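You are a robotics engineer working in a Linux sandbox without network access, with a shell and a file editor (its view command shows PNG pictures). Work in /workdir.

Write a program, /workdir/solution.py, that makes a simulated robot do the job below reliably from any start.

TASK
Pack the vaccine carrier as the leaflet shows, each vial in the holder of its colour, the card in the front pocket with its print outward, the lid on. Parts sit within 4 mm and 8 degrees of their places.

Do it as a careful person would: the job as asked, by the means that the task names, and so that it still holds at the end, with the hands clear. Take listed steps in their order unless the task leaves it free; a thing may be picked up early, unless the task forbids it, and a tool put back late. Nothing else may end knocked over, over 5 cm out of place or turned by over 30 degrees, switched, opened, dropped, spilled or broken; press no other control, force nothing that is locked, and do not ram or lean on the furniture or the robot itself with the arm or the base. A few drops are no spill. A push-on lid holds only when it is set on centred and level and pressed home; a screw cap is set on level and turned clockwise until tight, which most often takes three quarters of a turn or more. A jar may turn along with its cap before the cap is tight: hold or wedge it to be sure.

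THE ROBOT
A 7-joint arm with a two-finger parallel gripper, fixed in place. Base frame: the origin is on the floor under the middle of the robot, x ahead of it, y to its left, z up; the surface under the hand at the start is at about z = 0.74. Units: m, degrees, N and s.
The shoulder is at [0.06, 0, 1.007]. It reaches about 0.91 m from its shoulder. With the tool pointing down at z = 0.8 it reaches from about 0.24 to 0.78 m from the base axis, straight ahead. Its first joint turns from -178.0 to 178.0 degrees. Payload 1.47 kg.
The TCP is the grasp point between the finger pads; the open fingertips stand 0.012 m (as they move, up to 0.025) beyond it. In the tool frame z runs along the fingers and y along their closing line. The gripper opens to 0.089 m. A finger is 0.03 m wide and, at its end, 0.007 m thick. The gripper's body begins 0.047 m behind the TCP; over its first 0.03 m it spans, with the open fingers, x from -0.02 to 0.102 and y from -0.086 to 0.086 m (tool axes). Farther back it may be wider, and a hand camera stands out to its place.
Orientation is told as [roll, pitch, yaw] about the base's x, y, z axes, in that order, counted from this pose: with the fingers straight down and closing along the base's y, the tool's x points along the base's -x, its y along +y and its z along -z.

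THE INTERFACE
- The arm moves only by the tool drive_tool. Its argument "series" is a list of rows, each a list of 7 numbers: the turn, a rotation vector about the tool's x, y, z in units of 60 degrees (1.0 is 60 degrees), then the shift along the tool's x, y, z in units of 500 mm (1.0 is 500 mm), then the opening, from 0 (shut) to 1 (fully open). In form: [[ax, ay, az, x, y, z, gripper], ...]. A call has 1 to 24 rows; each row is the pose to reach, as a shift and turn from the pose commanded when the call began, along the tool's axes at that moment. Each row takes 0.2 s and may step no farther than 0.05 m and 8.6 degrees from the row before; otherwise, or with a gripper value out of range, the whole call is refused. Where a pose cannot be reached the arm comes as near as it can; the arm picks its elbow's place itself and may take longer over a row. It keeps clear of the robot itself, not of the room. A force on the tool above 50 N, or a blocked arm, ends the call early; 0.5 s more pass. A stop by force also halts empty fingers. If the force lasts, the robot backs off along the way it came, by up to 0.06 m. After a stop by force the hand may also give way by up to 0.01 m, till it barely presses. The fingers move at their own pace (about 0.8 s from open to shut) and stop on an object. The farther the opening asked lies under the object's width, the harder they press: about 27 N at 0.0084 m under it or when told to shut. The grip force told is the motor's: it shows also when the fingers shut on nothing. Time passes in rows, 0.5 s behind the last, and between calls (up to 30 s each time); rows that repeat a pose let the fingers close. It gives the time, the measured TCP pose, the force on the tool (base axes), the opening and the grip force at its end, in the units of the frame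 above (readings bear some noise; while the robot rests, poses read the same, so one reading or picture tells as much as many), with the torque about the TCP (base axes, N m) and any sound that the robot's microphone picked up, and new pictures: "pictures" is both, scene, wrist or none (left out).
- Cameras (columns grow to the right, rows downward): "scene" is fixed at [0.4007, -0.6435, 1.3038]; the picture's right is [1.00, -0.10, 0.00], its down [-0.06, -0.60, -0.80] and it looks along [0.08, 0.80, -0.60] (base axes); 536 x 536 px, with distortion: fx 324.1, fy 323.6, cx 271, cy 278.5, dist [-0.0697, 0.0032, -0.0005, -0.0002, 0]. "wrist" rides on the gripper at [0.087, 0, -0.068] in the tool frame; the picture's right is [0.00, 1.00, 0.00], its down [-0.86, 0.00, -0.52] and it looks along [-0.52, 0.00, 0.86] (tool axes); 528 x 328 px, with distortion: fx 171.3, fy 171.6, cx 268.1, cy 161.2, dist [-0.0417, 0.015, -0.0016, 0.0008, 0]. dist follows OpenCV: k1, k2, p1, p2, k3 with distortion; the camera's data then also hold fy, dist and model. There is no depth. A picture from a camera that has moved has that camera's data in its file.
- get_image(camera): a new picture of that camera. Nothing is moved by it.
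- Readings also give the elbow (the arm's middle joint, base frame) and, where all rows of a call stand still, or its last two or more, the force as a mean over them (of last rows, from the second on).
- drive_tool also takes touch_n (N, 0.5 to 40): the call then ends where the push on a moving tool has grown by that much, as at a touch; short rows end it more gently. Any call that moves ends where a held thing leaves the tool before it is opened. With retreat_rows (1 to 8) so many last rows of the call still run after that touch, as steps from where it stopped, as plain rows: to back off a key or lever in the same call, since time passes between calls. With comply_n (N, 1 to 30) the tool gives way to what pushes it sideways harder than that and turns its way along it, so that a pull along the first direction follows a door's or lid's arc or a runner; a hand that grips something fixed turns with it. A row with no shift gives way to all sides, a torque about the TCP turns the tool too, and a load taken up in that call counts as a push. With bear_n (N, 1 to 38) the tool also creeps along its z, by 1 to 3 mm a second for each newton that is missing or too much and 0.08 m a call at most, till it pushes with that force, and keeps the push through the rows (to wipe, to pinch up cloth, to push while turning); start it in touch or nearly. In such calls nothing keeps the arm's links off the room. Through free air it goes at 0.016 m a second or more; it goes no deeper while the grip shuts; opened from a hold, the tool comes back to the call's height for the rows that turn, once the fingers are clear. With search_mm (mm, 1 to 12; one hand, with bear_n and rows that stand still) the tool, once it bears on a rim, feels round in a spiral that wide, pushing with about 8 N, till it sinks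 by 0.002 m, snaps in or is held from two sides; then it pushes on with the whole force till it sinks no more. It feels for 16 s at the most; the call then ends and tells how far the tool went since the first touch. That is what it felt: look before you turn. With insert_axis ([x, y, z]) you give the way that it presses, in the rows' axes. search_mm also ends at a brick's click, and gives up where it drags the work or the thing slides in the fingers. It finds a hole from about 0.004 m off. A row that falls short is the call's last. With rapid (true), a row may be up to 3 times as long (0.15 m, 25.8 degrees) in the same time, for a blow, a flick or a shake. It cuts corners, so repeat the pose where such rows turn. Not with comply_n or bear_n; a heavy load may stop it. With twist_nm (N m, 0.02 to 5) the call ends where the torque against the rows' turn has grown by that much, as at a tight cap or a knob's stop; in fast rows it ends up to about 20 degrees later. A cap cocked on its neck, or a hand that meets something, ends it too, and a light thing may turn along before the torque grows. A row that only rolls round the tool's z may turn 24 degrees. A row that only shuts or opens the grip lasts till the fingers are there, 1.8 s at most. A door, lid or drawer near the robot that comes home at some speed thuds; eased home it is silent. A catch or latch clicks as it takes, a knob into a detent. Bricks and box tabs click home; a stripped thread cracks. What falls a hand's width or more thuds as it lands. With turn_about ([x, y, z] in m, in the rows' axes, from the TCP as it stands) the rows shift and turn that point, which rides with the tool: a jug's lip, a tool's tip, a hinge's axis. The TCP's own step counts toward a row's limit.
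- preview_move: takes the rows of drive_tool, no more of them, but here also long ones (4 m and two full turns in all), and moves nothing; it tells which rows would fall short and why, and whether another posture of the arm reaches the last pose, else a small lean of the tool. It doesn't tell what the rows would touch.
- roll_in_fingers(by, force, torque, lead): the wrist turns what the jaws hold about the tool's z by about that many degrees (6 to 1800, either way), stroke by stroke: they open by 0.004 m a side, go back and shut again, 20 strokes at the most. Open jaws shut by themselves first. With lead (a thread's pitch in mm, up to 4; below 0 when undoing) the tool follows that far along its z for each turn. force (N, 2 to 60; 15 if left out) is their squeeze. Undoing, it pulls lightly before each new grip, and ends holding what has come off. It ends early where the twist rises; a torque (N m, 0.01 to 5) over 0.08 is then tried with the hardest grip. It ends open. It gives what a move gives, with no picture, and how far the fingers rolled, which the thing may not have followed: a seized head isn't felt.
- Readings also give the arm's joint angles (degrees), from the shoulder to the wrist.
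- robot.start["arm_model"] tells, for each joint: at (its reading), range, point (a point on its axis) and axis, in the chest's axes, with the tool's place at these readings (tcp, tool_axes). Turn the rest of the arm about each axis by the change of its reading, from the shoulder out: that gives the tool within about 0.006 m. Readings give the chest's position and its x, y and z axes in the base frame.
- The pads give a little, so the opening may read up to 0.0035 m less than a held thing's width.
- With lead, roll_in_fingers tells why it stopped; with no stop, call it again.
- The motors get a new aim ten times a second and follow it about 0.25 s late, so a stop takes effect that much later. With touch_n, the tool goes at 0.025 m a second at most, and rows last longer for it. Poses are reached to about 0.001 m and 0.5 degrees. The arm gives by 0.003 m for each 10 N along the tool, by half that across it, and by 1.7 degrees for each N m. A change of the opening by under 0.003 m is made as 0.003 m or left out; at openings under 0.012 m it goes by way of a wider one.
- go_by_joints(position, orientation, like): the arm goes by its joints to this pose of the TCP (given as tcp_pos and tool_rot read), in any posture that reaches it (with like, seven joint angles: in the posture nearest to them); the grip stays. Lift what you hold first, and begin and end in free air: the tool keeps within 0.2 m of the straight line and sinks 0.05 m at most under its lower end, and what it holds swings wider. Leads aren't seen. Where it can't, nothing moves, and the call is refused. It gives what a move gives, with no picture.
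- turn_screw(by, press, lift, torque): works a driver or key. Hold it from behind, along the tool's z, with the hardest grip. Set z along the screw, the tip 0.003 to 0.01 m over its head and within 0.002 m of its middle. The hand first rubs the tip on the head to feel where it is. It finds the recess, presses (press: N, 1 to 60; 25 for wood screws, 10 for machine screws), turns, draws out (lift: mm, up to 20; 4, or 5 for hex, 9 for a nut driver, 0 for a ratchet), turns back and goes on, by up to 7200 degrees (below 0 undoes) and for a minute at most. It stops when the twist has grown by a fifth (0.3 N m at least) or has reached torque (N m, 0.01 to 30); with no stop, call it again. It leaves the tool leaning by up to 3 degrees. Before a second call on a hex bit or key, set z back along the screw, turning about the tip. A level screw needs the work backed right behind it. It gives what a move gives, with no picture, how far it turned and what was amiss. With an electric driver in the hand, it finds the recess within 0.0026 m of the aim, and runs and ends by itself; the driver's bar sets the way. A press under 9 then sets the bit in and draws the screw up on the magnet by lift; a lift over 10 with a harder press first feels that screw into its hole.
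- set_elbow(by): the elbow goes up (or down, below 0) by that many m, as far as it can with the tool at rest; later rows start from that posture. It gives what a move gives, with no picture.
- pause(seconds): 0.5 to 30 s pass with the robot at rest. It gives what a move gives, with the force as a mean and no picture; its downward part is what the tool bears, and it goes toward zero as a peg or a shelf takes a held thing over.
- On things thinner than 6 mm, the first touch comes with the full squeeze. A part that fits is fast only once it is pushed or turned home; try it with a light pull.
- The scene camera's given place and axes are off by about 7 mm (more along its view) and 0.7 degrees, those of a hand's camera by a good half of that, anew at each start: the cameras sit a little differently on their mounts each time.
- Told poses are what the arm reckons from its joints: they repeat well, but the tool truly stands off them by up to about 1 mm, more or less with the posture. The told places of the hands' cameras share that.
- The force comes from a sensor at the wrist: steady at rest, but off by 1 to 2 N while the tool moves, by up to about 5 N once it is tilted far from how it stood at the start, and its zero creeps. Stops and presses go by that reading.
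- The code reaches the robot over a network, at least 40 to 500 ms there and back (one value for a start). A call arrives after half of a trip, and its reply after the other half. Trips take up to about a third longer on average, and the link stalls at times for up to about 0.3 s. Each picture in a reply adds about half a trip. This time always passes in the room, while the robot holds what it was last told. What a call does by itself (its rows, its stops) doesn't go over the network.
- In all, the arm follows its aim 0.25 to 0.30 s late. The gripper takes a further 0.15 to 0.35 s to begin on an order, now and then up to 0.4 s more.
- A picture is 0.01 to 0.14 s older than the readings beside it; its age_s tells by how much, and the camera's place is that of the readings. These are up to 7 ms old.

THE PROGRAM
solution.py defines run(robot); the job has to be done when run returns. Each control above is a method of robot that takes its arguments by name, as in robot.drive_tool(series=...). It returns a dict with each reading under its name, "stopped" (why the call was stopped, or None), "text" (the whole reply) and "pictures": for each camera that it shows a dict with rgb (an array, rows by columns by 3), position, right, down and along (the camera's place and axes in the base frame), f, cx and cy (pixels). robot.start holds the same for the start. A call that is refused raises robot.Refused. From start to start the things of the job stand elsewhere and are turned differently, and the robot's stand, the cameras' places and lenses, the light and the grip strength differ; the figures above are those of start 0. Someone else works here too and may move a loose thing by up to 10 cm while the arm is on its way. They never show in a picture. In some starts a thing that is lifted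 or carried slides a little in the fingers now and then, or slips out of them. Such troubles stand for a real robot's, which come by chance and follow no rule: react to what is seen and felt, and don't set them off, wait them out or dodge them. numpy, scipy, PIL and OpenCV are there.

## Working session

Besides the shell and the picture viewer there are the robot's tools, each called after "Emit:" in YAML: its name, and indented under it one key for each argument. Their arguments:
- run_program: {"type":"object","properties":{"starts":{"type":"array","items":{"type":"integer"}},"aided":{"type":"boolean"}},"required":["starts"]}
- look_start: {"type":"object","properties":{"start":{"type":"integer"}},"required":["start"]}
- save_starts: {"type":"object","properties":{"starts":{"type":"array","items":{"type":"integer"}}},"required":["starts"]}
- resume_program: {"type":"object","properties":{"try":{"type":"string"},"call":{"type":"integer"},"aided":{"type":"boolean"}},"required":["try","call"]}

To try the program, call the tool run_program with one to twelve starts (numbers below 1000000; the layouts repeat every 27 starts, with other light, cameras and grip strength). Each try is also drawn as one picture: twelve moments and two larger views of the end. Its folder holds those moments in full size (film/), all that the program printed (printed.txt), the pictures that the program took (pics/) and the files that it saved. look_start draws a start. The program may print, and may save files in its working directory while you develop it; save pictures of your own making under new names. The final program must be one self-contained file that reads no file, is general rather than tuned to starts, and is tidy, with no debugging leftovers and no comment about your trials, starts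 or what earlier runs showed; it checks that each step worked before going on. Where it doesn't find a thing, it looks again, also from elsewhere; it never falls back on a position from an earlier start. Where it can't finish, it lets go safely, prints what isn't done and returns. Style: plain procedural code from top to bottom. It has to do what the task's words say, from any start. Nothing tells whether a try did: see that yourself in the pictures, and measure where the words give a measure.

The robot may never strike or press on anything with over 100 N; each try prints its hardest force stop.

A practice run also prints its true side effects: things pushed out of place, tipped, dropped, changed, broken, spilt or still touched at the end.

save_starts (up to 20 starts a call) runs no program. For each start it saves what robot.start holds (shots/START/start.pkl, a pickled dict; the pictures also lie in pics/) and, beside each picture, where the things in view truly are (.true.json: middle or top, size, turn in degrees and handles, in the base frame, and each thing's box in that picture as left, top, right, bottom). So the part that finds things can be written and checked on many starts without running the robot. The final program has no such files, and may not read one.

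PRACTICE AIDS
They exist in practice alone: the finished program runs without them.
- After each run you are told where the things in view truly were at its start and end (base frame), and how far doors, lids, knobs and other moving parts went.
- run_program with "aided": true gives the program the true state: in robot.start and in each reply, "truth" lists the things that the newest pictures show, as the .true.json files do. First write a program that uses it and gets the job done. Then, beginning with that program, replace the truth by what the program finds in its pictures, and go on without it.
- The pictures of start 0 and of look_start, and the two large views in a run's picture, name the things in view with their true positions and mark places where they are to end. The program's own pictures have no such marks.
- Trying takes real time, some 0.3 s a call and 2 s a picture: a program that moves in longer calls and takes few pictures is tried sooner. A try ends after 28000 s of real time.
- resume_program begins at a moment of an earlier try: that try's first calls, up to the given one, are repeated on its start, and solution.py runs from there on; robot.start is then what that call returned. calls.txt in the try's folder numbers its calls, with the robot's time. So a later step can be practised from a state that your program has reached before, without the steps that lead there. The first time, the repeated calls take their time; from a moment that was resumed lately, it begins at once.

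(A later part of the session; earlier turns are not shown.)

View /workdir/v/b.png

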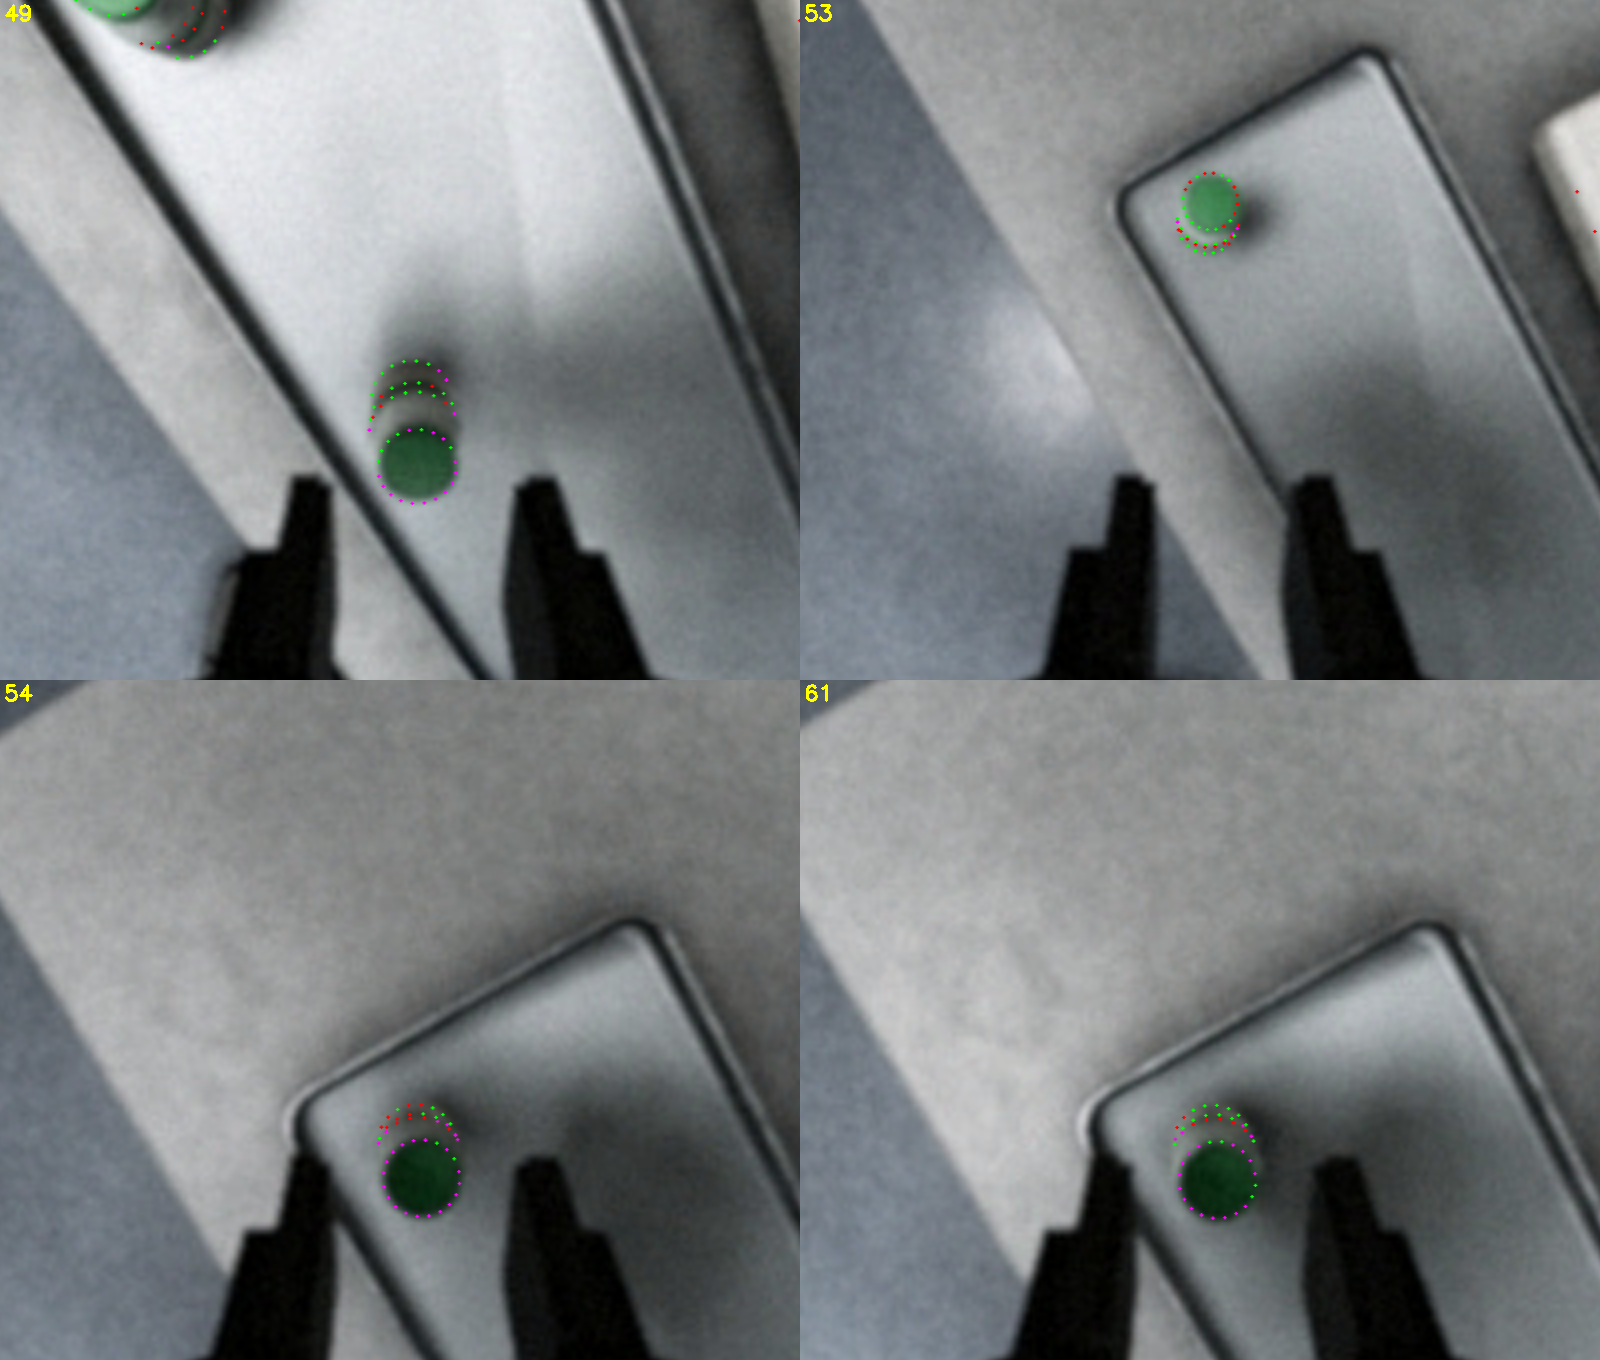

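View /workdir/v/a.png

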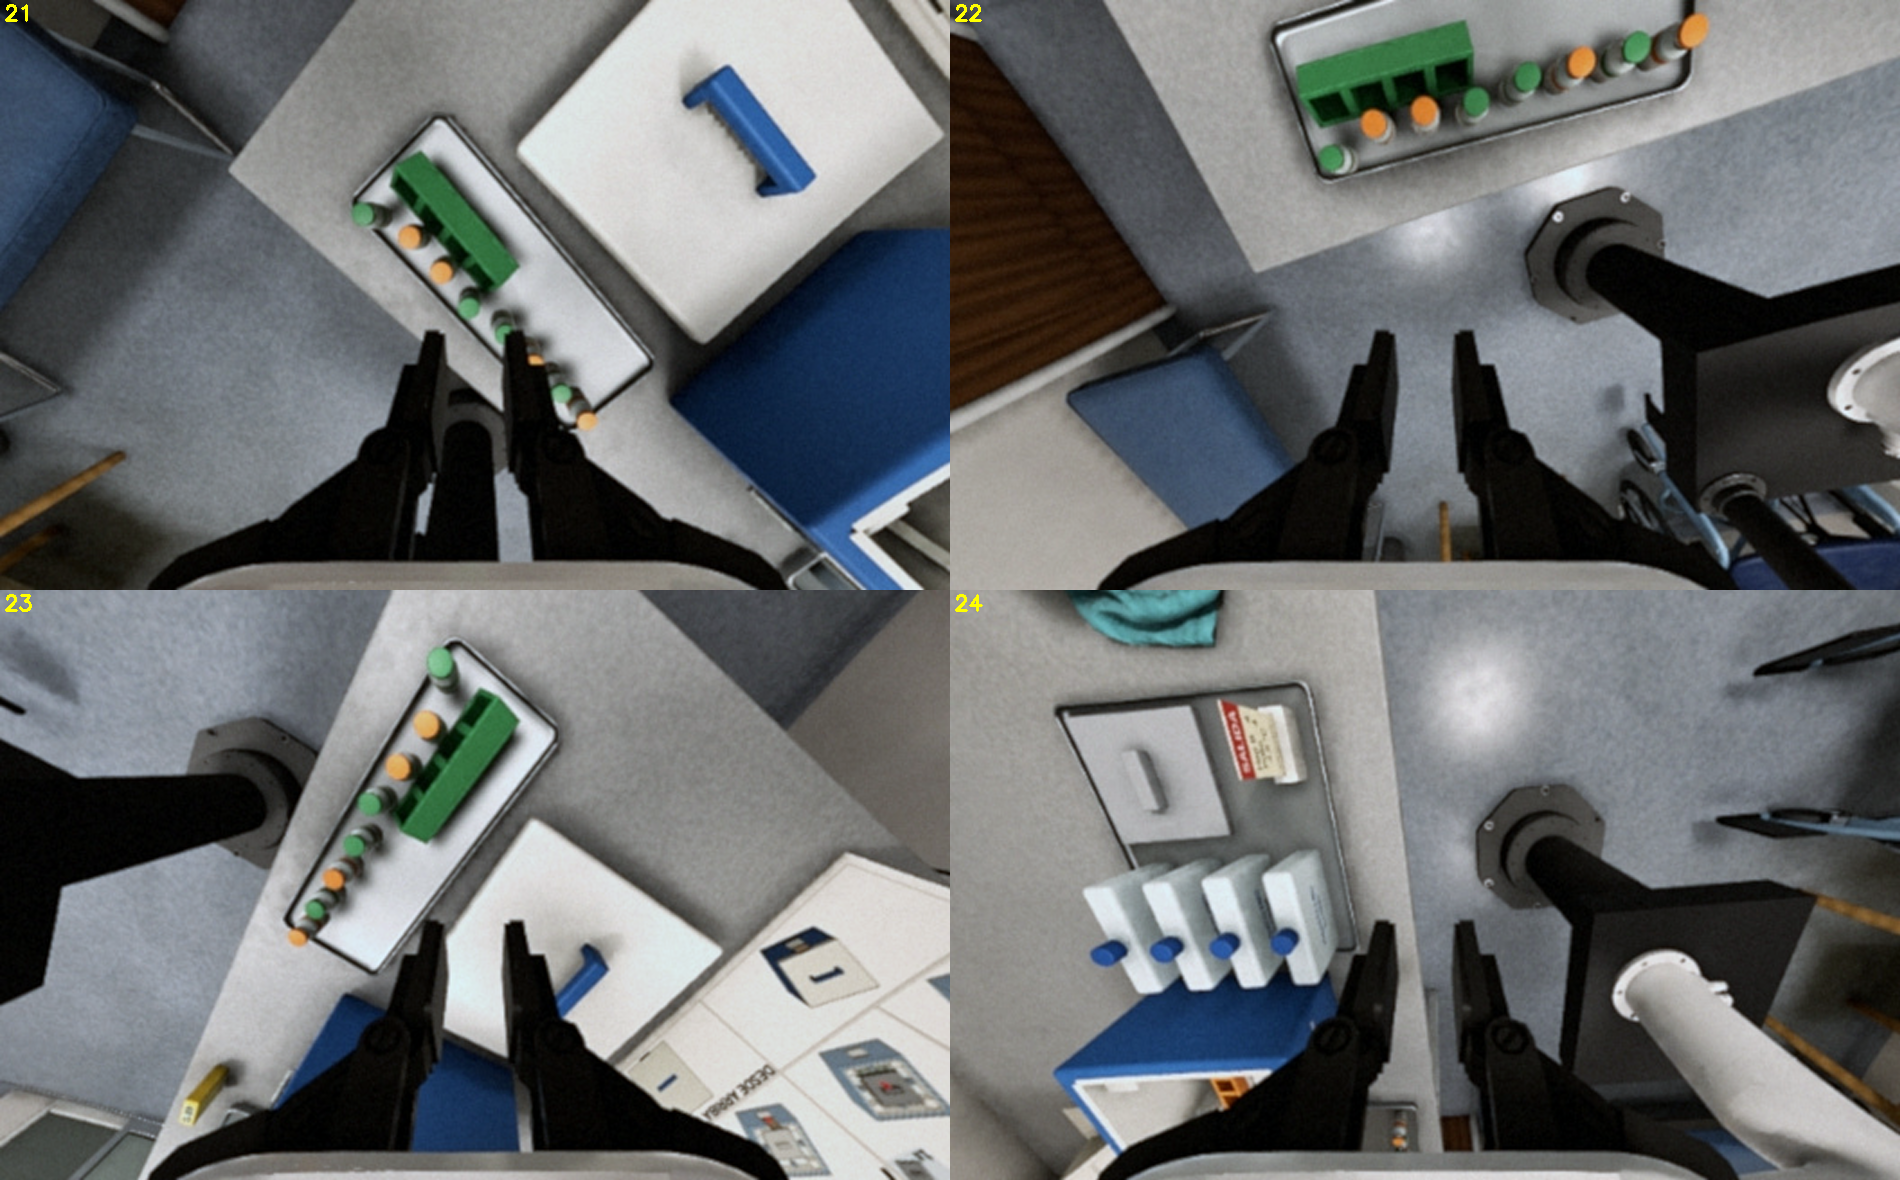

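```bash
cd /workdir && for f in runs/0{1[5-9],2,3}*/dbg.txt; do if grep -q "slipped\|left the tool" $f; then echo "== $f"; grep -B4 -A1 "slipped out" $f | grep -v "^--" | cut -c1-210 | grep "drive\|PICKED\|PRINT\|SOUND" | head -14; fi; done 2>/dev/null | head -150
```

```text
== runs/016_start21/dbg.txt
  drive 339 {'touch_n': 4} t 597.6 stop  err 0.0005 [0.5773, -0.1342, 0.8649] F [-0.4, -0.4, -0.6] w 0.0356 
  drive 341 {} t 601.2 stop stopped in row 7: the held thing left the tool; the commande err 0.0915 [0.5773, -0.1342, 0.9408] F [-0.9, -0.5, -0.5] w 0.0088 
PRINT Setback: the pack slipped out of the fingers.
== runs/016_start8/dbg.txt
  drive 488 {'touch_n': 4} t 1007.3 stop  err 0.0002 [0.5152, -0.3647, 0.8664] F [-0.3, -0.1, 0.8] w 0.0194 
  drive 490 {} t 1011.2 stop stopped in row 6: the held thing left the tool; the commande err 0.1089 [0.5161, -0.3646, 0.9265] F [-0.4, 0.1, 0.6] w 0.0 
PRINT Setback: the card slipped out of the fingers.
  drive 532 {'touch_n': 4} t 1109.3 stop  err 0.0003 [0.7203, 0.327, 0.8083] F [-0.3, -0.1, 1.3] w 0.031 
  drive 534 {} t 1113.2 stop stopped in row 5: the held thing left the tool; the commande err 0.1349 [0.7203, 0.3276, 0.8611] F [-0.3, -0.1, 1.2] w 0.004 
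PRINT Setback: the lid slipped out of the fingers.
== runs/016_start9/dbg.txt
== runs/017_start10/dbg.txt
  drive 350 {'touch_n': 4} t 668.5 stop  err 0.0009 [0.6385, -0.0355, 0.8646] F [-0.4, -0.1, 0.1] w 0.0352 
  drive 352 {} t 672.0 stop stopped in row 6: the held thing left the tool; the commande err 0.1116 [0.6389, -0.0358, 0.9216] F [-0.4, 0.1, 0.1] w 0.0087 
PRINT Setback: the pack slipped out of the fingers.
  drive 416 {'touch_n': 4} t 800.6 stop  err 0.0002 [0.6668, -0.1948, 0.7843] F [-0.6, 0.0, 0.2] w 0.0731 
  drive 417 {} t 803.2 stop stopped in row 3: the held thing left the tool; the commande err 0.0002 [0.6666, -0.1948, 0.7844] F [-0.7, -0.1, 0.8] w 0.0573 
PRINT Setback: the cover slipped out of the fingers.
== runs/017_start11/dbg.txt
  drive 434 {'touch_n': 4} t 814.6 stop  err 0.0009 [0.6815, -0.0851, 0.8607] F [0.2, 0.3, 2.8] w 0.0352 
  drive 436 {} t 817.8 stop stopped in row 6: the held thing left the tool; the commande err 0.1173 [0.6815, -0.0848, 0.9132] F [-0.2, 0.9, 0.2] w 0.0102 
PRINT Setback: the pack slipped out of the fingers.
  drive 532 {'touch_n': 4} t 1010.2 stop  err 0.0008 [0.7158, -0.2449, 0.7835] F [-0.6, -0.1, 0.7] w 0.0736 
  drive 533 {} t 1012.6 stop stopped in row 3: the held thing left the tool; the commande err 0.0002 [0.7159, -0.2451, 0.7836] F [-0.7, -0.2, 0.3] w 0.0595 
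  drive 534 {} t 1015.5 stop stopped in row 12: the held thing left the tool; the command err 0.0302 [0.716, -0.2451, 0.9218] F [-0.9, -0.2, 1.0] w 0.0557 
  SOUND 534 thud
PRINT Setback: the cover slipped out of the fingers.
== runs/017_start13/dbg.txt
  drive 32 {'touch_n': 4} t 85.4 stop  err 0.0004 [0.481, 0.329, 0.7819] F [0.1, -0.4, 0.4] w 0.0473 
  drive 34 {} t 89.8 stop stopped in row 7: the held thing left the tool; the commande err 0.0982 [0.4813, 0.3292, 0.8527] F [0.1, 0.0, 0.1] w 0.0223 
PRINT Setback: the orange holder slipped out of the fingers.
  drive 463 {'touch_n': 4} t 1036.5 stop  err 0.0004 [0.6152, -0.2937, 0.7822] F [1.1, 0.1, -0.4] w 0.0732 
  drive 464 {} t 1039.2 stop stopped in row 3: the held thing left the tool; the commande err 0.0002 [0.615, -0.2937, 0.7822] F [1.1, 0.1, 0.2] w 0.0571 
PRINT Setback: the cover slipped out of the fingers.
== runs/017_start14/dbg.txt
  drive 487 {'touch_n': 4} t 937.1 stop  err 0.0007 [0.6188, -0.295, 0.7851] F [-1.0, 0.3, 0.0] w 0.0736 
  drive 488 {} t 939.6 stop stopped in row 3: the held thing left the tool; the commande err 0.0005 [0.6184, -0.2947, 0.7853] F [-1.2, 0.3, 0.2] w 0.0585 
  drive 489 {} t 941.4 stop stopped in row 6: the held thing left the tool; the commande err 0.1052 [0.6184, -0.2944, 0.8477] F [-0.9, 0.3, -0.2] w 0.0556 
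PRINT Setback: the cover slipped out of the fingers.
== runs/017_start21/dbg.txt
  drive 446 {'touch_n': 4} t 799.6 stop  err 0.0004 [0.6685, -0.293, 0.7832] F [-0.3, -0.6, -0.2] w 0.0733 
  drive 447 {} t 802.2 stop stopped in row 3: the held thing left the tool; the commande err 0.0005 [0.6682, -0.2929, 0.7836] F [-0.4, 0.0, -0.6] w 0.058 
PRINT Setback: the cover slipped out of the fingers.
== runs/017_start9/dbg.txt
  drive 439 {'touch_n': 4} t 844.4 stop  err 0.0009 [0.7154, -0.3456, 0.7846] F [1.6, 1.6, -1.0] w 0.0732 
  drive 440 {} t 846.8 stop stopped in row 3: the held thing left the tool; the commande err 0.0004 [0.7153, -0.3457, 0.7842] F [1.6, 1.3, -0.9] w 0.058 
PRINT Setback: the cover slipped out of the fingers.
== runs/018_start4/dbg.txt
== runs/019_start10/dbg.txt
  drive 54 {'touch_n': 4} t 117.9 stop  err 0.0004 [0.648, 0.1843, 0.8835] F [0.3, -0.1, 0.2] w 0.032 
  drive 55 {} t 120.5 stop stopped in row 3: the held thing left the tool; the commande err 0.0001 [0.648, 0.1844, 0.8836] F [0.2, -0.2, 0.2] w 0.0205 
PRINT failed 0.018 the cover slipped out of the fingers
== runs/019_start6/dbg.txt
  drive 58 {'touch_n': 4} t 130.7 stop  err 0.0007 [0.6104, 0.2361, 0.883] F [-0.1, 0.5, -0.1] w 0.0315 
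PRINT failed 0.018 the cover slipped out of the fingers
== runs/019_start9/dbg.txt
== runs/020_start10/dbg.txt
== runs/020_start6/dbg.txt
== runs/020_start9/dbg.txt
== runs/021_start10/dbg.txt
== runs/021_start13/dbg.txt
  drive 351 {'touch_n': 4} t 789.8 stop  err 0.0011 [0.5882, -0.1348, 0.8621] F [0.6, 0.0, -0.3] w 0.0352 
  drive 353 {} t 794.5 stop stopped in row 8: the held thing left the tool; the commande err 0.0796 [0.5881, -0.135, 0.9516] F [0.4, 0.0, -0.8] w 0.0089 
PRINT Setback: the pack slipped out of the fingers.
== runs/021_start16/dbg.txt
== runs/021_start21/dbg.txt
  drive 336 {'touch_n': 3.5} t 607.3 stop  err 0.0008 [0.5986, 0.0213, 0.9561] F [-0.8, -0.4, -3.8] w 0.0229 
  drive 337 {'touch_n': 3.5} t 612.6 stop stopped in row 24: the force on the tool changed by as much  err 0.0017 [0.5982, 0.0212, 0.8926] F [-1.0, -1.0, -2.2] w 0.0229 
  drive 338 {} t 613.9 stop stopped in row 4: the held thing left the tool; the commande err 0.0007 [0.598, 0.0206, 0.905] F [-0.6, -0.5, -0.4] w 0.0088 
PRINT Setback: the pack slipped out of the fingers.
== runs/021_start9/dbg.txt
== runs/022_start18/dbg.txt
  drive 426 {'touch_n': 4} t 816.7 stop  err 0.0006 [0.6492, -0.2316, 0.7837] F [0.1, 0.4, 0.8] w 0.0736 
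LOOK 86 glide/drive/drive/slipped call 428 [0.65, -0.232, 0.87, 179.9, 9.9, 0.0] q [-34, 31, 14, 94, -5, 46, -20]
  drive 429 {} t 821.6 stop  err 0.0833 [0.6504, -0.2318, 0.8698] F [-0.1, 0.2, 0.4] w 0.0552 [-34.1, 31.3, 14.0, 94.1, -4.8, 46.3, -19.5]
PRINT Setback: the cover slipped out of the fingers.
== runs/022_start19/dbg.txt
== runs/022_start20/dbg.txt
  drive 372 {'touch_n': 4} t 738.5 stop  err 0.0010 [0.7472, -0.0847, 0.862] F [-0.2, -0.5, 0.3] w 0.0353 
  drive 374 {} t 741.9 stop stopped in row 6: the held thing left the tool; the commande err 0.1150 [0.7472, -0.0841, 0.9158] F [-0.2, -0.4, 0.3] w 0.0088 
PRINT Setback: the pack slipped out of the fingers.
  drive 509 {'touch_n': 4} t 1019.2 stop  err 0.0007 [0.7576, 0.4276, 0.8067] F [0.8, -0.3, 1.5] w 0.0311 
  drive 511 {} t 1023.1 stop stopped in row 7: the held thing left the tool; the commande err 0.1458 [0.757, 0.428, 0.8823] F [-0.1, -0.3, -0.1] w 0.0046 
PRINT Setback: the lid slipped out of the fingers.
== runs/022_start21/dbg.txt
  drive 483 {'touch_n': 4} t 886.8 stop  err 0.0007 [0.7182, 0.3744, 0.8081] F [-0.4, -0.6, -0.4] w 0.0307 
  drive 485 {} t 891.3 stop stopped in row 12: the held thing left the tool; the command err 0.0600 [0.7175, 0.3743, 0.9466] F [-0.2, -0.4, 0.0] w 0.006 
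  SOUND 485 thud
PRINT Setback: the lid slipped out of the fingers.
== runs/022_start22/dbg.txt
  drive 374 {'touch_n': 4} t 881.3 stop  err 0.0007 [0.6982, -0.1846, 0.8627] F [-0.1, 0.3, -0.4] w 0.0351 
  drive 376 {} t 885.3 stop stopped in row 6: the held thing left the tool; the commande err 0.1144 [0.698, -0.1841, 0.9172] F [-0.3, 0.7, -0.2] w 0.0087 
PRINT Setback: the pack slipped out of the fingers.
LOOK 85 glide/drive/drive/slipped call 420 [0.666, -0.345, 0.952, 179.9, 9.8, 0.3] q [-44, 44, 23, 62, -12, 68, -25]
PRINT Setback: the cover slipped out of the fingers.
LOOK 91 glide/drive/drive/slipped call 440 [0.666, -0.344, 0.848, 179.5, 10.1, 0.0] q [-46, 48, 23, 73, -14, 54, -23]
  drive 441 {} t 1037.1 stop  err 0.1039 [0.6662, -0.344, 0.8479] F [0.0, 0.3, -0.3] w 0.0555 [-45.9, 47.9, 22.8, 72.6, -14.3, 53.8, -23.3]
PRINT Setback: the cover slipped out of the fingers.
== runs/022_start23/dbg.txt
  drive 391 {'touch_n': 4} t 724.5 stop  err 0.0009 [0.682, -0.1361, 0.86] F [0.1, 0.1, 0.2] w 0.0352 
  drive 393 {} t 727.9 stop stopped in row 6: the held thing left the tool; the commande err 0.1129 [0.6819, -0.1369, 0.9167] F [0.0, 0.1, -0.1] w 0.0088 
PRINT Setback: the pack slipped out of the fingers.
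== runs/024_start108/dbg.txt
  drive 458 {'touch_n': 4} t 1012.5 stop  err 0.0005 [0.6704, 0.3339, 0.8121] F [0.0, 0.1, -0.1] w 0.0308 
  drive 460 {} t 1017.4 stop stopped in row 11: the held thing left the tool; the command err 0.0539 [0.6707, 0.3335, 0.9453] F [0.1, 0.0, 0.1] w 0.006 
  SOUND 460 thud
PRINT Setback: the lid slipped out of the fingers.
== runs/024_start110/dbg.txt
PICKED cover 0.0564 0.8 [0.0, 0.1, -0.3]
LOOK 81 glide/drive/drive/slipped call 411 [0.523, 0.048, 0.953, 183.4, 9.9, 0.5] q [2, -7, 4, 130, -1, 47, 3]
PRINT Setback: the cover slipped out of the fingers.
== runs/024_start115/dbg.txt
  drive 396 {'touch_n': 4} t 812.1 stop  err 0.0006 [0.5669, -0.1957, 0.7834] F [-0.5, 0.5, -0.8] w 0.073 
LOOK 80 glide/drive/drive/slipped call 398 [0.567, -0.196, 0.82, 180.1, 10.3, -0.3] q [-22, 20, 0, 120, 8, 31, -29]
  drive 399 {} t 817.4 stop  err 0.1328 [0.5671, -0.1964, 0.8197] F [-0.1, 1.0, -0.4] w 0.0557 [-22.3, 20.1, 0.2, 120.1, 7.9, 30.6, -28.7]
PRINT Setback: the cover slipped out of the fingers.
== runs/024_start119/dbg.txt
== runs/024_start20/dbg.txt
  drive 399 {'touch_n': 4} t 794.3 stop  err 0.0002 [0.7159, -0.2445, 0.7828] F [0.0, 0.0, 0.2] w 0.0728 
LOOK 81 glide/drive/drive/slipped call 401 [0.716, -0.245, 0.877, 180.0, 9.7, 0.0] q [-46, 52, 42, 69, -32, 61, -6]
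  drive 402 {} t 799.6 stop  err 0.0740 [0.7161, -0.2448, 0.8774] F [-0.1, -0.2, -0.1] w 0.0553 [-46.4, 51.8, 41.5, 68.8, -32.4, 61.4, -6.0]
PRINT Setback: the cover slipped out of the fingers.
== runs/024_start23/dbg.txt
== runs/025_start110/dbg.txt
LOOK 44 set_opening/drive/drive/slipped call 288 [0.525, 0.049, 0.936, 183.3, 8.3, 0.1] q [15, -4, -9, 129, -2, 46, 4]
PRINT Setback: the cover slipped out of the fingers.
== runs/025_start115/dbg.txt
LOOK 33 glide/drive/drive/slipped call 203 [0.57, -0.197, 0.894, 179.4, 10.3, 0.1] q [11, 16, -36, 116, 19, 43, -35]
  drive 204 {} t 475.8 stop  err 0.0581 [0.5704, -0.1973, 0.8941] F [-0.5, 0.4, -0.1] w 0.0557 [11.4, 15.8, -35.6, 115.8, 19.0, 43.1, -34.7]
PRINT failed 0.935 the cover slipped out of the fingers
LOOK 42 glide/drive/drive/slipped call 248 [0.569, -0.196, 0.861, 178.0, 10.0, 0.0] q [6, 18, -29, 118, 19, 38, -34]
  drive 249 {} t 571.6 stop  err 0.0902 [0.5689, -0.1959, 0.8614] F [0.2, 0.3, -0.5] w 0.0557 [5.9, 18.0, -29.1, 117.8, 19.4, 38.4, -33.8]
PRINT failed 0.935 the cover slipped out of the fingers
LOOK 49 set_opening/drive/drive/slipped call 276 [0.524, 0.195, 0.926, 178.1, 9.9, 0.1] q [27, 3, -3, 123, -6, 45, 30]
PRINT Setback: the cover slipped out of the fingers.
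== runs/025_start20/dbg.txt
== runs/025_start22/dbg.txt
LOOK 28 glide/drive/drive/slipped call 159 [0.668, -0.345, 0.952, 179.2, 9.8, 0.1] q [-33, 42, 4, 61, 2, 68, -31]
PRINT failed 0.935 the cover slipped out of the fingers
LOOK 43 glide/drive/drive/slipped call 251 [0.669, -0.345, 0.826, 178.6, 10.1, 0.0] q [-32, 48, 2, 72, 4, 51, -32]
  drive 252 {} t 636.7 stop  err 0.1257 [0.6693, -0.345, 0.8265] F [-0.2, 0.4, -0.7] w 0.0552 [-32.3, 47.9, 2.2, 72.5, 4.3, 50.9, -32.1]
PRINT failed 0.935 the cover slipped out of the fingers
LOOK 50 set_opening/drive/drive/slipped call 279 [0.66, 0.054, 0.927, 179.6, 9.7, 0.1] q [0, 20, 6, 100, -4, 50, 9]
PRINT Setback: the cover slipped out of the fingers.
== runs/026_start110/dbg.txt
  drive 87 {'touch_n': 4} t 184.4 stop  err 0.0005 [0.5261, 0.045, 0.8784] F [0.2, 0.0, 0.1] w 0.0741 
LOOK 27 glide/drive/drive/slipped call 89 [0.526, 0.045, 0.952, 182.8, 9.9, -0.3] q [15, -6, -9, 129, -2, 47, 4]
PRINT failed once3 the cover slipped out of the fingers
== runs/027_start115/dbg.txt
```

```bash
cd /workdir && grep -n "PLAN lid" runs/039_start1019/dbg.txt | head -2; awk '/PLAN lid/{f=1} f' runs/039_start1019/dbg.txt | cut -c1-200 | head -110
```

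```text
394:PLAN lid effort 11.4 [0.766, 0.427, 0.808, 280.566, 28.024, 22.796] [0.671, 0.142, 0.949, 279.012, 28.024, 22.796]
407:PLAN lid effort 20.2 [0.781, 0.486, 0.811, 292.086, 20.705, 49.107] [0.666, 0.144, 0.949, 289.984, 20.705, 49.107]
PLAN lid effort 11.4 [0.766, 0.427, 0.808, 280.566, 28.024, 22.796] [0.671, 0.142, 0.949, 279.012, 28.024, 22.796]
UNWIND
LOOK 88 watch call 449 [0.676, 0.079, 0.994, 269.9, 19.9, 0.2] q [4, 29, -5, 75, 23, 77, -96]
  fit track_carrier carrier [88] (0.6781 0.1556 0.7406 y-2.2 t0.0) e1.00 c1.00 n106 d [2.1, 1.8, 0.0] [0.0, 0.0, -0.1]
LOOK 89 pick/watch call 452 [0.731, 0.342, 0.907, 280.6, 28.0, 22.9] q [20, 42, 5, 78, 31, 34, -94]
  fit refit lid [89] (0.7707 0.4392 0.7403 y179.3 t0.0) e1.00 c1.00 n81 d [-0.5, -0.2, 2.2] [0.0, 0.0, -0.1]
LOOK 90 pick call 457 [0.754, 0.428, 0.843, 280.2, 28.0, 22.8] q [28, 63, 2, 53, 27, 35, -84]
  fit pick lid [90] (0.7707 0.4392 0.7403 y179.3 t0.0) e0.00 c0.00 n74 d [0.0, 0.0, 0.0] [0.0, 0.0, -0.0]
PRINT Setback: the lid is not where it was.
LOOK 91 next_part/survey/views_from/watch call 461 [0.701, 0.397, 0.946, 211.9, 19.8, 0.4] q [44, 48, -22, 59, 19, 56, -8]
LOOK 92 next_part/survey/views_from/watch call 464 [0.575, 0.467, 0.958, 146.6, 9.9, -0.3] q [59, 55, -34, 43, 18, 84, 70]
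LOOK 93 next_part/survey/views_from/watch call 467 [0.632, 0.392, 0.957, 291.9, 10.1, 0.0] q [33, 52, -6, 42, 14, 84, -83]
  search lid [91, 92, 93] (0.7931 0.4984 0.7406 y-0.1 t0.0) e0.84 c1.00 n214
PLAN lid effort 20.2 [0.781, 0.486, 0.811, 292.086, 20.705, 49.107] [0.666, 0.144, 0.949, 289.984, 20.705, 49.107]
LOOK 94 watch call 469 [0.677, 0.08, 0.995, 269.6, 19.9, -0.0] q [9, 30, -12, 74, 26, 78, -98]
  fit track_carrier carrier [94] (0.6781 0.1557 0.7406 y-2.2 t0.0) e1.00 c1.00 n109 d [-0.0, 0.1, 0.0] [0.0, 0.0, 0.0]
LOOK 95 pick/watch call 472 [0.715, 0.401, 0.884, 292.3, 20.8, 49.2] q [19, 46, 21, 90, 41, -8, -119]
  fit refit lid [95] (0.7913 0.4981 0.7418 y-0.3 t0.0) e0.94 c1.00 n78 d [-1.9, -0.3, 1.3] [0.0, 0.0, -0.2]
LOOK 96 pick call 477 [0.755, 0.486, 0.837, 291.8, 20.9, 49.0] q [38, 66, 0, 59, 35, 2, -98]
  fit pick lid [96] (0.7925 0.4989 0.7410 y-0.1 t0.0) e0.97 c1.00 n71 d [1.2, 0.8, -0.9] [0.0, 0.0, 0.2]
  fit refit lid [95, 96] (0.7925 0.4987 0.7409 y-0.1 t0.0) e0.89 c1.00 n149 d [1.2, 0.6, -1.0] [0.0, 0.0, 0.2]
  drive 479 {'touch_n': 4} t 917.7 stop  err 0.0069 [0.7809, 0.4886, 0.8175] F [-0.4, 0.1, 0.4] w 0.0309 [37.2, 77.6, -4.0, 42.5, 31.6, 8.3, -93.3]
  drive 481 {} t 925.0 stop  err 0.0066 [0.7656, 0.4885, 1.0852] F [0.0, 0.0, -2.4] w 0.0229 [40.6, 55.5, -16.5, 40.3, 26.4, 34.5, -79.5]
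PICKED lid 0.0229 27.8 [0.0, 0.0, -2.4]
LOOK 97 put/line_up call 484 [0.662, 0.148, 1.111, 290.1, 20.9, 49.4] q [22, 0, -11, 114, 52, 27, -129]
  fit fit_held lid [97] (0.6791 0.1580 1.0353 y-2.5 t0.7) e0.77 c1.00 n48 d [1.2, 1.6, -2.6] [0.6, -0.4, -0.3]
  fit track_carrier carrier [97] (0.6781 0.1557 0.7406 y-2.2 t0.0) e0.00 cnan n0 d [0.0, -0.0, 0.0] [0.0, 0.0, 0.0]
LOOK 98 put/line_up call 487 [0.662, 0.146, 0.978, 290.4, 20.6, 48.8] q [20, 10, -8, 118, 83, 21, -161]
  fit fit_held lid [98] (0.6783 0.1555 0.9017 y-2.1 t0.1) e0.83 c1.00 n46 d [-0.4, -0.2, -0.3] [0.0, -0.0, -0.1]
  fit track_carrier carrier [98] (0.6781 0.1557 0.7406 y-2.2 t0.0) e0.00 cnan n0 d [0.0, -0.0, 0.0] [0.0, 0.0, 0.0]
  drive 490 {'touch_n': 3.5} t 938.4 stop  err 0.0004 [0.6658, 0.1455, 0.9666] F [-0.2, 0.2, -2.1] w 0.0225 
  drive 491 {'touch_n': 3.5} t 939.8 stop  err 0.0004 [0.6622, 0.1458, 0.9672] F [0.0, 0.0, -2.1] w 0.0225 
  drive 492 {'touch_n': 3.5} t 941.3 stop  err 0.0009 [0.6629, 0.146, 0.963] F [0.1, -0.3, -0.8] w 0.0225 
  drive 493 {'touch_n': 3.5} t 943.3 stop stopped in row 7: the force on the tool changed by as much a err 0.0100 [0.6626, 0.1458, 0.9599] F [0.2, 0.1, -0.9] w 0.0225 
LOWERED lid True (0, 0) depth 4.9 [0.2, 0.1, -0.9] (0.0004 -0.0004 0.1434 y0.2 t0.3)
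LOOK 99 seated call 497 [0.645, 0.146, 1.007, 290.2, 20.4, 48.7] q [20, 4, -8, 122, 76, 20, -154]
  fit track_carrier carrier [99] (0.6781 0.1557 0.7406 y-2.2 t0.0) e0.00 cnan n0 d [0.0, -0.0, 0.0] [0.0, 0.0, 0.0]
  fit seated lid [99] (0.6792 0.1587 0.8835 y-0.9 t3.0) e0.95 c1.00 n65 d [1.0, 3.0, 4.4] [2.9, -0.3, 1.3]
LOOK 100 seated/watch call 500 [0.654, 0.209, 1.032, 114.3, 10.3, -0.1] q [44, 37, -35, 62, 10, 85, 80]
  fit track_carrier carrier [100] (0.6781 0.1557 0.7406 y-2.2 t0.0) e0.00 cnan n0 d [0.0, -0.0, 0.0] [0.0, 0.0, 0.0]
  fit seated lid [99, 100] (0.6797 0.1587 0.8831 y-0.7 t3.0) e0.89 c1.00 n140 d [1.5, 3.0, 4.0] [3.0, 0.0, 1.5]
SEATED lid True 
  drive 505 {'touch_n': 3} t 970.8 stop stopped in row 10: the force on the tool changed by as much  err 0.0145 [0.6779, 0.1559, 0.9749] F [-0.2, 0.0, 1.0] w 0.0 
  drive 506 {'bear_n': 36, 'comply_n': 3} t 974.4 stop  err 0.0014 [0.6777, 0.155, 0.9739] F [-1.8, -1.8, 35.3] w 0.0 
  drive 507 {} t 977.0 stop  err 0.0316 [0.6739, 0.1549, 0.9925] F [0.6, 0.1, 0.3] w 0.0 [17.6, 34.7, -6.7, 64.6, 6.1, 81.6, -77.1]
LOOK 101 seated call 508 [0.674, 0.155, 0.992, 268.2, 2.0, -1.2] q [18, 35, -7, 65, 6, 82, -77]
  fit track_carrier carrier [101] (0.6781 0.1557 0.7406 y-2.2 t0.0) e0.00 cnan n0 d [0.0, -0.0, 0.0] [0.0, 0.0, 0.0]
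  fit seated lid [101] (0.6797 0.1581 0.8846 y-0.9 t2.5) e0.92 c1.00 n53 d [1.5, 2.5, 5.5] [2.5, -0.1, 1.3]
LOOK 102 seated/watch call 511 [0.653, 0.21, 1.032, 114.0, 9.9, -0.2] q [43, 36, -33, 62, 9, 85, 81]
  fit track_carrier carrier [102] (0.6781 0.1557 0.7406 y-2.2 t0.0) e0.00 cnan n0 d [0.0, -0.0, 0.0] [0.0, 0.0, 0.0]
  fit seated lid [101, 102] (0.6799 0.1586 0.8845 y-0.8 t2.6) e0.90 c1.00 n124 d [1.7, 3.0, 5.4] [2.6, 0.0, 1.4]
LOOK 103 seated/watch call 514 [0.682, 0.097, 1.032, 274.1, 10.0, 0.0] q [10, 34, -8, 61, 14, 86, -92]
  fit track_carrier carrier [103] (0.6781 0.1557 0.7406 y-2.2 t0.0) e0.00 cnan n0 d [0.0, -0.0, 0.0] [0.0, 0.0, 0.0]
  fit seated lid [101, 102, 103] (0.6799 0.1588 0.8845 y-0.8 t2.7) e0.95 c1.00 n194 d [1.7, 3.2, 5.4] [2.7, 0.0, 1.3]
SEATED lid False 
PRINT Setback: the lid is not seen in its place.
PLAN lid effort 1.3 [0.68, 0.151, 0.955, 269.154, 12.697, 0.016] [0.678, 0.151, 0.95, 267.802, 10.0, 0.0]
LOOK 104 watch call 517 [0.678, 0.08, 0.994, 269.9, 20.3, -0.3] q [4, 30, -6, 74, 24, 78, -96]
  fit track_carrier carrier [104] (0.6781 0.1557 0.7406 y-2.2 t0.0) e0.00 cnan n0 d [0.0, -0.0, 0.0] [0.0, 0.0, 0.0]
LOOK 105 pick/watch call 520 [0.679, 0.095, 1.084, 269.2, 12.8, 0.1] q [7, 34, -6, 51, 16, 94, -86]
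  fit refit lid [105] (0.6797 0.1592 0.8838 y-0.8 t2.7) e0.98 c1.00 n87 d [-0.2, 0.3, -0.8] [0.0, 0.0, 0.0]
LOOK 106 pick call 524 [0.679, 0.151, 0.99, 269.1, 12.4, -0.1] q [13, 32, -5, 71, 15, 76, -84]
  fit pick lid [106] (0.6796 0.1587 0.8845 y-0.9 t2.7) e0.92 c1.00 n77 d [-0.1, -0.4, 0.7] [-0.0, 0.0, -0.0]
  fit refit lid [105, 106] (0.6796 0.1589 0.8846 y-0.8 t2.7) e0.95 c1.00 n164 d [-0.0, -0.2, 0.9] [-0.0, -0.0, -0.0]
  drive 526 {'touch_n': 4} t 1009.5 stop  err 0.0001 [0.6796, 0.1513, 0.9549] F [0.2, 0.0, 0.7] w 0.0309 
PICKED lid 0.0181 27.9 [0.2, -0.1, -2.7]
LOOK 107 put/line_up call 531 [0.678, 0.152, 0.972, 267.9, 9.6, 0.0] q [16, 32, -8, 73, 14, 74, -82]
  fit fit_held lid [107] (0.6781 0.1554 0.9015 y-2.6 t0.4) e0.89 c1.00 n56 d [-0.4, -1.1, 0.4] [-0.2, -0.4, -0.5]
  fit track_carrier carrier [107] (0.6781 0.1557 0.7406 y-2.2 t0.0) e0.00 cnan n0 d [0.0, -0.0, 0.0] [0.0, 0.0, 0.0]
LOOK 108 put/line_up call 535 [0.678, 0.152, 0.972, 268.3, 9.9, -0.4] q [15, 33, -7, 72, 14, 74, -83]
  fit fit_held lid [108] (0.6775 0.1562 0.9016 y-2.1 t0.0) e0.81 c1.00 n62 d [-0.1, 0.5, 0.1] [0.0, -0.0, 0.0]
  fit track_carrier carrier [108] (0.6781 0.1557 0.7406 y-2.2 t0.0) e0.00 cnan n0 d [0.0, -0.0, 0.0] [0.0, 0.0, 0.0]
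  drive 538 {'touch_n': 3.5} t 1024.9 stop  err 0.0008 [0.6835, 0.1518, 0.9618] F [0.4, 0.1, -2.6] w 0.0181 
  drive 539 {'touch_n': 3.5} t 1026.5 stop  err 0.0008 [0.6787, 0.1523, 0.9614] F [0.2, 0.0, -2.6] w 0.0181 
  drive 540 {'touch_n': 3.5} t 1027.9 stop  err 0.0012 [0.6794, 0.1523, 0.9584] F [-0.3, -1.0, 0.4] w 0.0181 
  drive 541 {'touch_n': 3.5} t 1029.3 stop stopped in row 4: the force on the tool changed by as much a err 0.0141 [0.6794, 0.1524, 0.9585] F [0.6, -0.3, -0.7] w 0.0181 
LOWERED lid False (0, 0) depth 9.1 [0.6, -0.3, -0.7] (0.0008 0.0009 0.1476 y-0.2 t0.4)
LOOK 109 put/line_up call 546 [0.678, 0.151, 0.972, 268.1, 9.7, -0.4] q [15, 33, -6, 72, 14, 74, -82]
  fit fit_held lid [109] (0.6780 0.1554 0.9020 y-2.4 t0.3) e0.93 c1.00 n58 d [0.4, 0.5, -0.0] [0.2, 0.3, -0.0]
  fit track_carrier carrier [109] (0.6781 0.1557 0.7406 y-2.2 t0.0) e0.00 cnan n0 d [0.0, -0.0, 0.0] [0.0, 0.0, 0.0]
  drive 549 {'touch_n': 3.5} t 1039.5 stop  err 0.0003 [0.683, 0.152, 0.9615] F [0.0, -0.3, -2.5] w 0.0181 
  drive 550 {'touch_n': 3.5} t 1041.0 stop  err 0.0006 [0.6793, 0.1514, 0.9618] F [0.1, -0.2, -2.3] w 0.0181 
  drive 551 {'touch_n': 3.5} t 1042.4 stop  err 0.0011 [0.679, 0.1523, 0.9584] F [-0.2, -1.0, 0.5] w 0.0181 
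  drive 552 {'touch_n': 3.5} t 1043.8 stop stopped in row 4: the force on the tool changed by as much a err 0.0136 [0.6795, 0.1527, 0.958] F [0.4, -0.6, -0.7] w 0.0181 
LOWERED lid False (0, 0) depth 8.6 [0.4, -0.6, -0.7] (0.0009 0.0011 0.1471 y0.1 t0.3)
LOOK 110 put/line_up call 557 [0.679, 0.151, 0.972, 268.2, 9.9, -0.3] q [14, 33, -6, 72, 13, 74, -82]
  fit fit_held lid [110] (0.6782 0.1553 0.9019 y-2.4 t0.7) e0.90 c1.00 n51 d [-0.2, 0.5, -0.1] [0.6, 0.3, -0.1]
  fit track_carrier carrier [110] (0.6781 0.1557 0.7406 y-2.2 t0.0) e0.00 cnan n0 d [0.0, -0.0, 0.0] [0.0, 0.0, 0.0]
  drive 560 {'touch_n': 3.5} t 1054.0 stop  err 0.0006 [0.6842, 0.1522, 0.9616] F [0.1, 0.1, -2.6] w 0.0181 
  drive 561 {'touch_n': 3.5} t 1055.4 stop  err 0.0001 [0.6808, 0.1518, 0.9615] F [0.3, -0.1, -2.5] w 0.0181 
  drive 562 {'touch_n': 3.5} t 1057.0 stop  err 0.0010 [0.681, 0.1521, 0.9581] F [0.3, 0.0, -0.5] w 0.0181 
  drive 563 {'touch_n': 3.5} t 1058.4 stop stopped in row 4: the force on the tool changed by as much a err 0.0127 [0.6807, 0.1513, 0.9571] F [1.4, -0.1, -2.0] w 0.0181 
LOWERED lid False (0.0015, 0) depth 7.7 [1.4, -0.1, -2.0] (0.0021 0.0001 0.1462 y-0.1 t0.6)
LOOK 111 put/line_up call 568 [0.679, 0.151, 0.972, 268.5, 9.7, -0.4] q [14, 33, -5, 72, 13, 74, -82]
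  fit fit_held lid [111] (0.6781 0.1559 0.9020 y-2.1 t0.8) e0.83 c1.00 n52 d [-0.4, 1.0, 0.1] [0.9, 0.2, -0.1]
  fit track_carrier carrier [111] (0.6781 0.1557 0.7406 y-2.2 t0.0) e0.00 cnan n0 d [0.0, -0.0, 0.0] [0.0, 0.0, 0.0]
LOOK 112 put/line_up call 572 [0.679, 0.152, 0.972, 268.1, 9.2, 0.2] q [14, 32, -4, 73, 12, 73, -81]
  fit fit_held lid [112] (0.6791 0.1560 0.9010 y-2.6 t0.4) e0.87 c1.00 n47 d [0.3, -0.3, -0.5] [-0.0, 0.0, 0.0]
  fit track_carrier carrier [112] (0.6781 0.1557 0.7406 y-2.2 t0.0) e0.00 cnan n0 d [0.0, -0.0, 0.0] [0.0, 0.0, 0.0]
  drive 575 {'touch_n': 3.5} t 1072.5 stop  err 0.0003 [0.6814, 0.1522, 0.9614] F [0.3, 0.2, -2.7] w 0.0181 
  drive 576 {'touch_n': 3.5} t 1074.0 stop  err 0.0006 [0.6782, 0.1526, 0.9616] F [0.2, 0.3, -2.8] w 0.0181 
  drive 577 {'touch_n': 3.5} t 1075.4 stop  err 0.0013 [0.6781, 0.1511, 0.958] F [2.1, -1.0, -0.9] w 0.0181 
  drive 578 {'touch_n': 3.5} t 1077.0 stop stopped in row 5: the force on the tool changed by as much a err 0.0136 [0.6782, 0.1509, 0.9579] F [2.8, -1.3, -1.6] w 0.0181 
LOWERED lid False (-0.0015, 0) depth 8.5 [2.8, -1.3, -1.6] (-0.0007 -0.0015 0.1470 y0.1 t0.3)
LOOK 113 put/line_up call 583 [0.679, 0.152, 0.971, 268.6, 9.0, 0.0] q [13, 32, -4, 72, 11, 74, -82]
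  fit fit_held lid [113] (0.6787 0.1556 0.9013 y-2.0 t0.1) e0.90 c1.00 n49 d [0.5, -0.1, 0.2] [0.0, 0.1, 0.0]
  fit track_carrier carrier [113] (0.6781 0.1557 0.7406 y-2.2 t0.0) e0.00 cnan n0 d [0.0, -0.0, 0.0] [0.0, 0.0, 0.0]
  drive 586 {'touch_n': 3.5} t 1087.1 stop  err 0.0006 [0.683, 0.1533, 0.962] F [0.2, 0.2, -2.5] w 0.0181 
  drive 587 {'touch_n': 3.5} t 1088.5 stop  err 0.0009 [0.6788, 0.1539, 0.9611] F [0.1, 0.1, -2.4] w 0.0181 
  drive 588 {'touch_n': 3.5} t 1090.0 stop  err 0.0011 [0.6794, 0.1534, 0.9584] F [0.2, 0.2, -0.4] w 0.0181 
```

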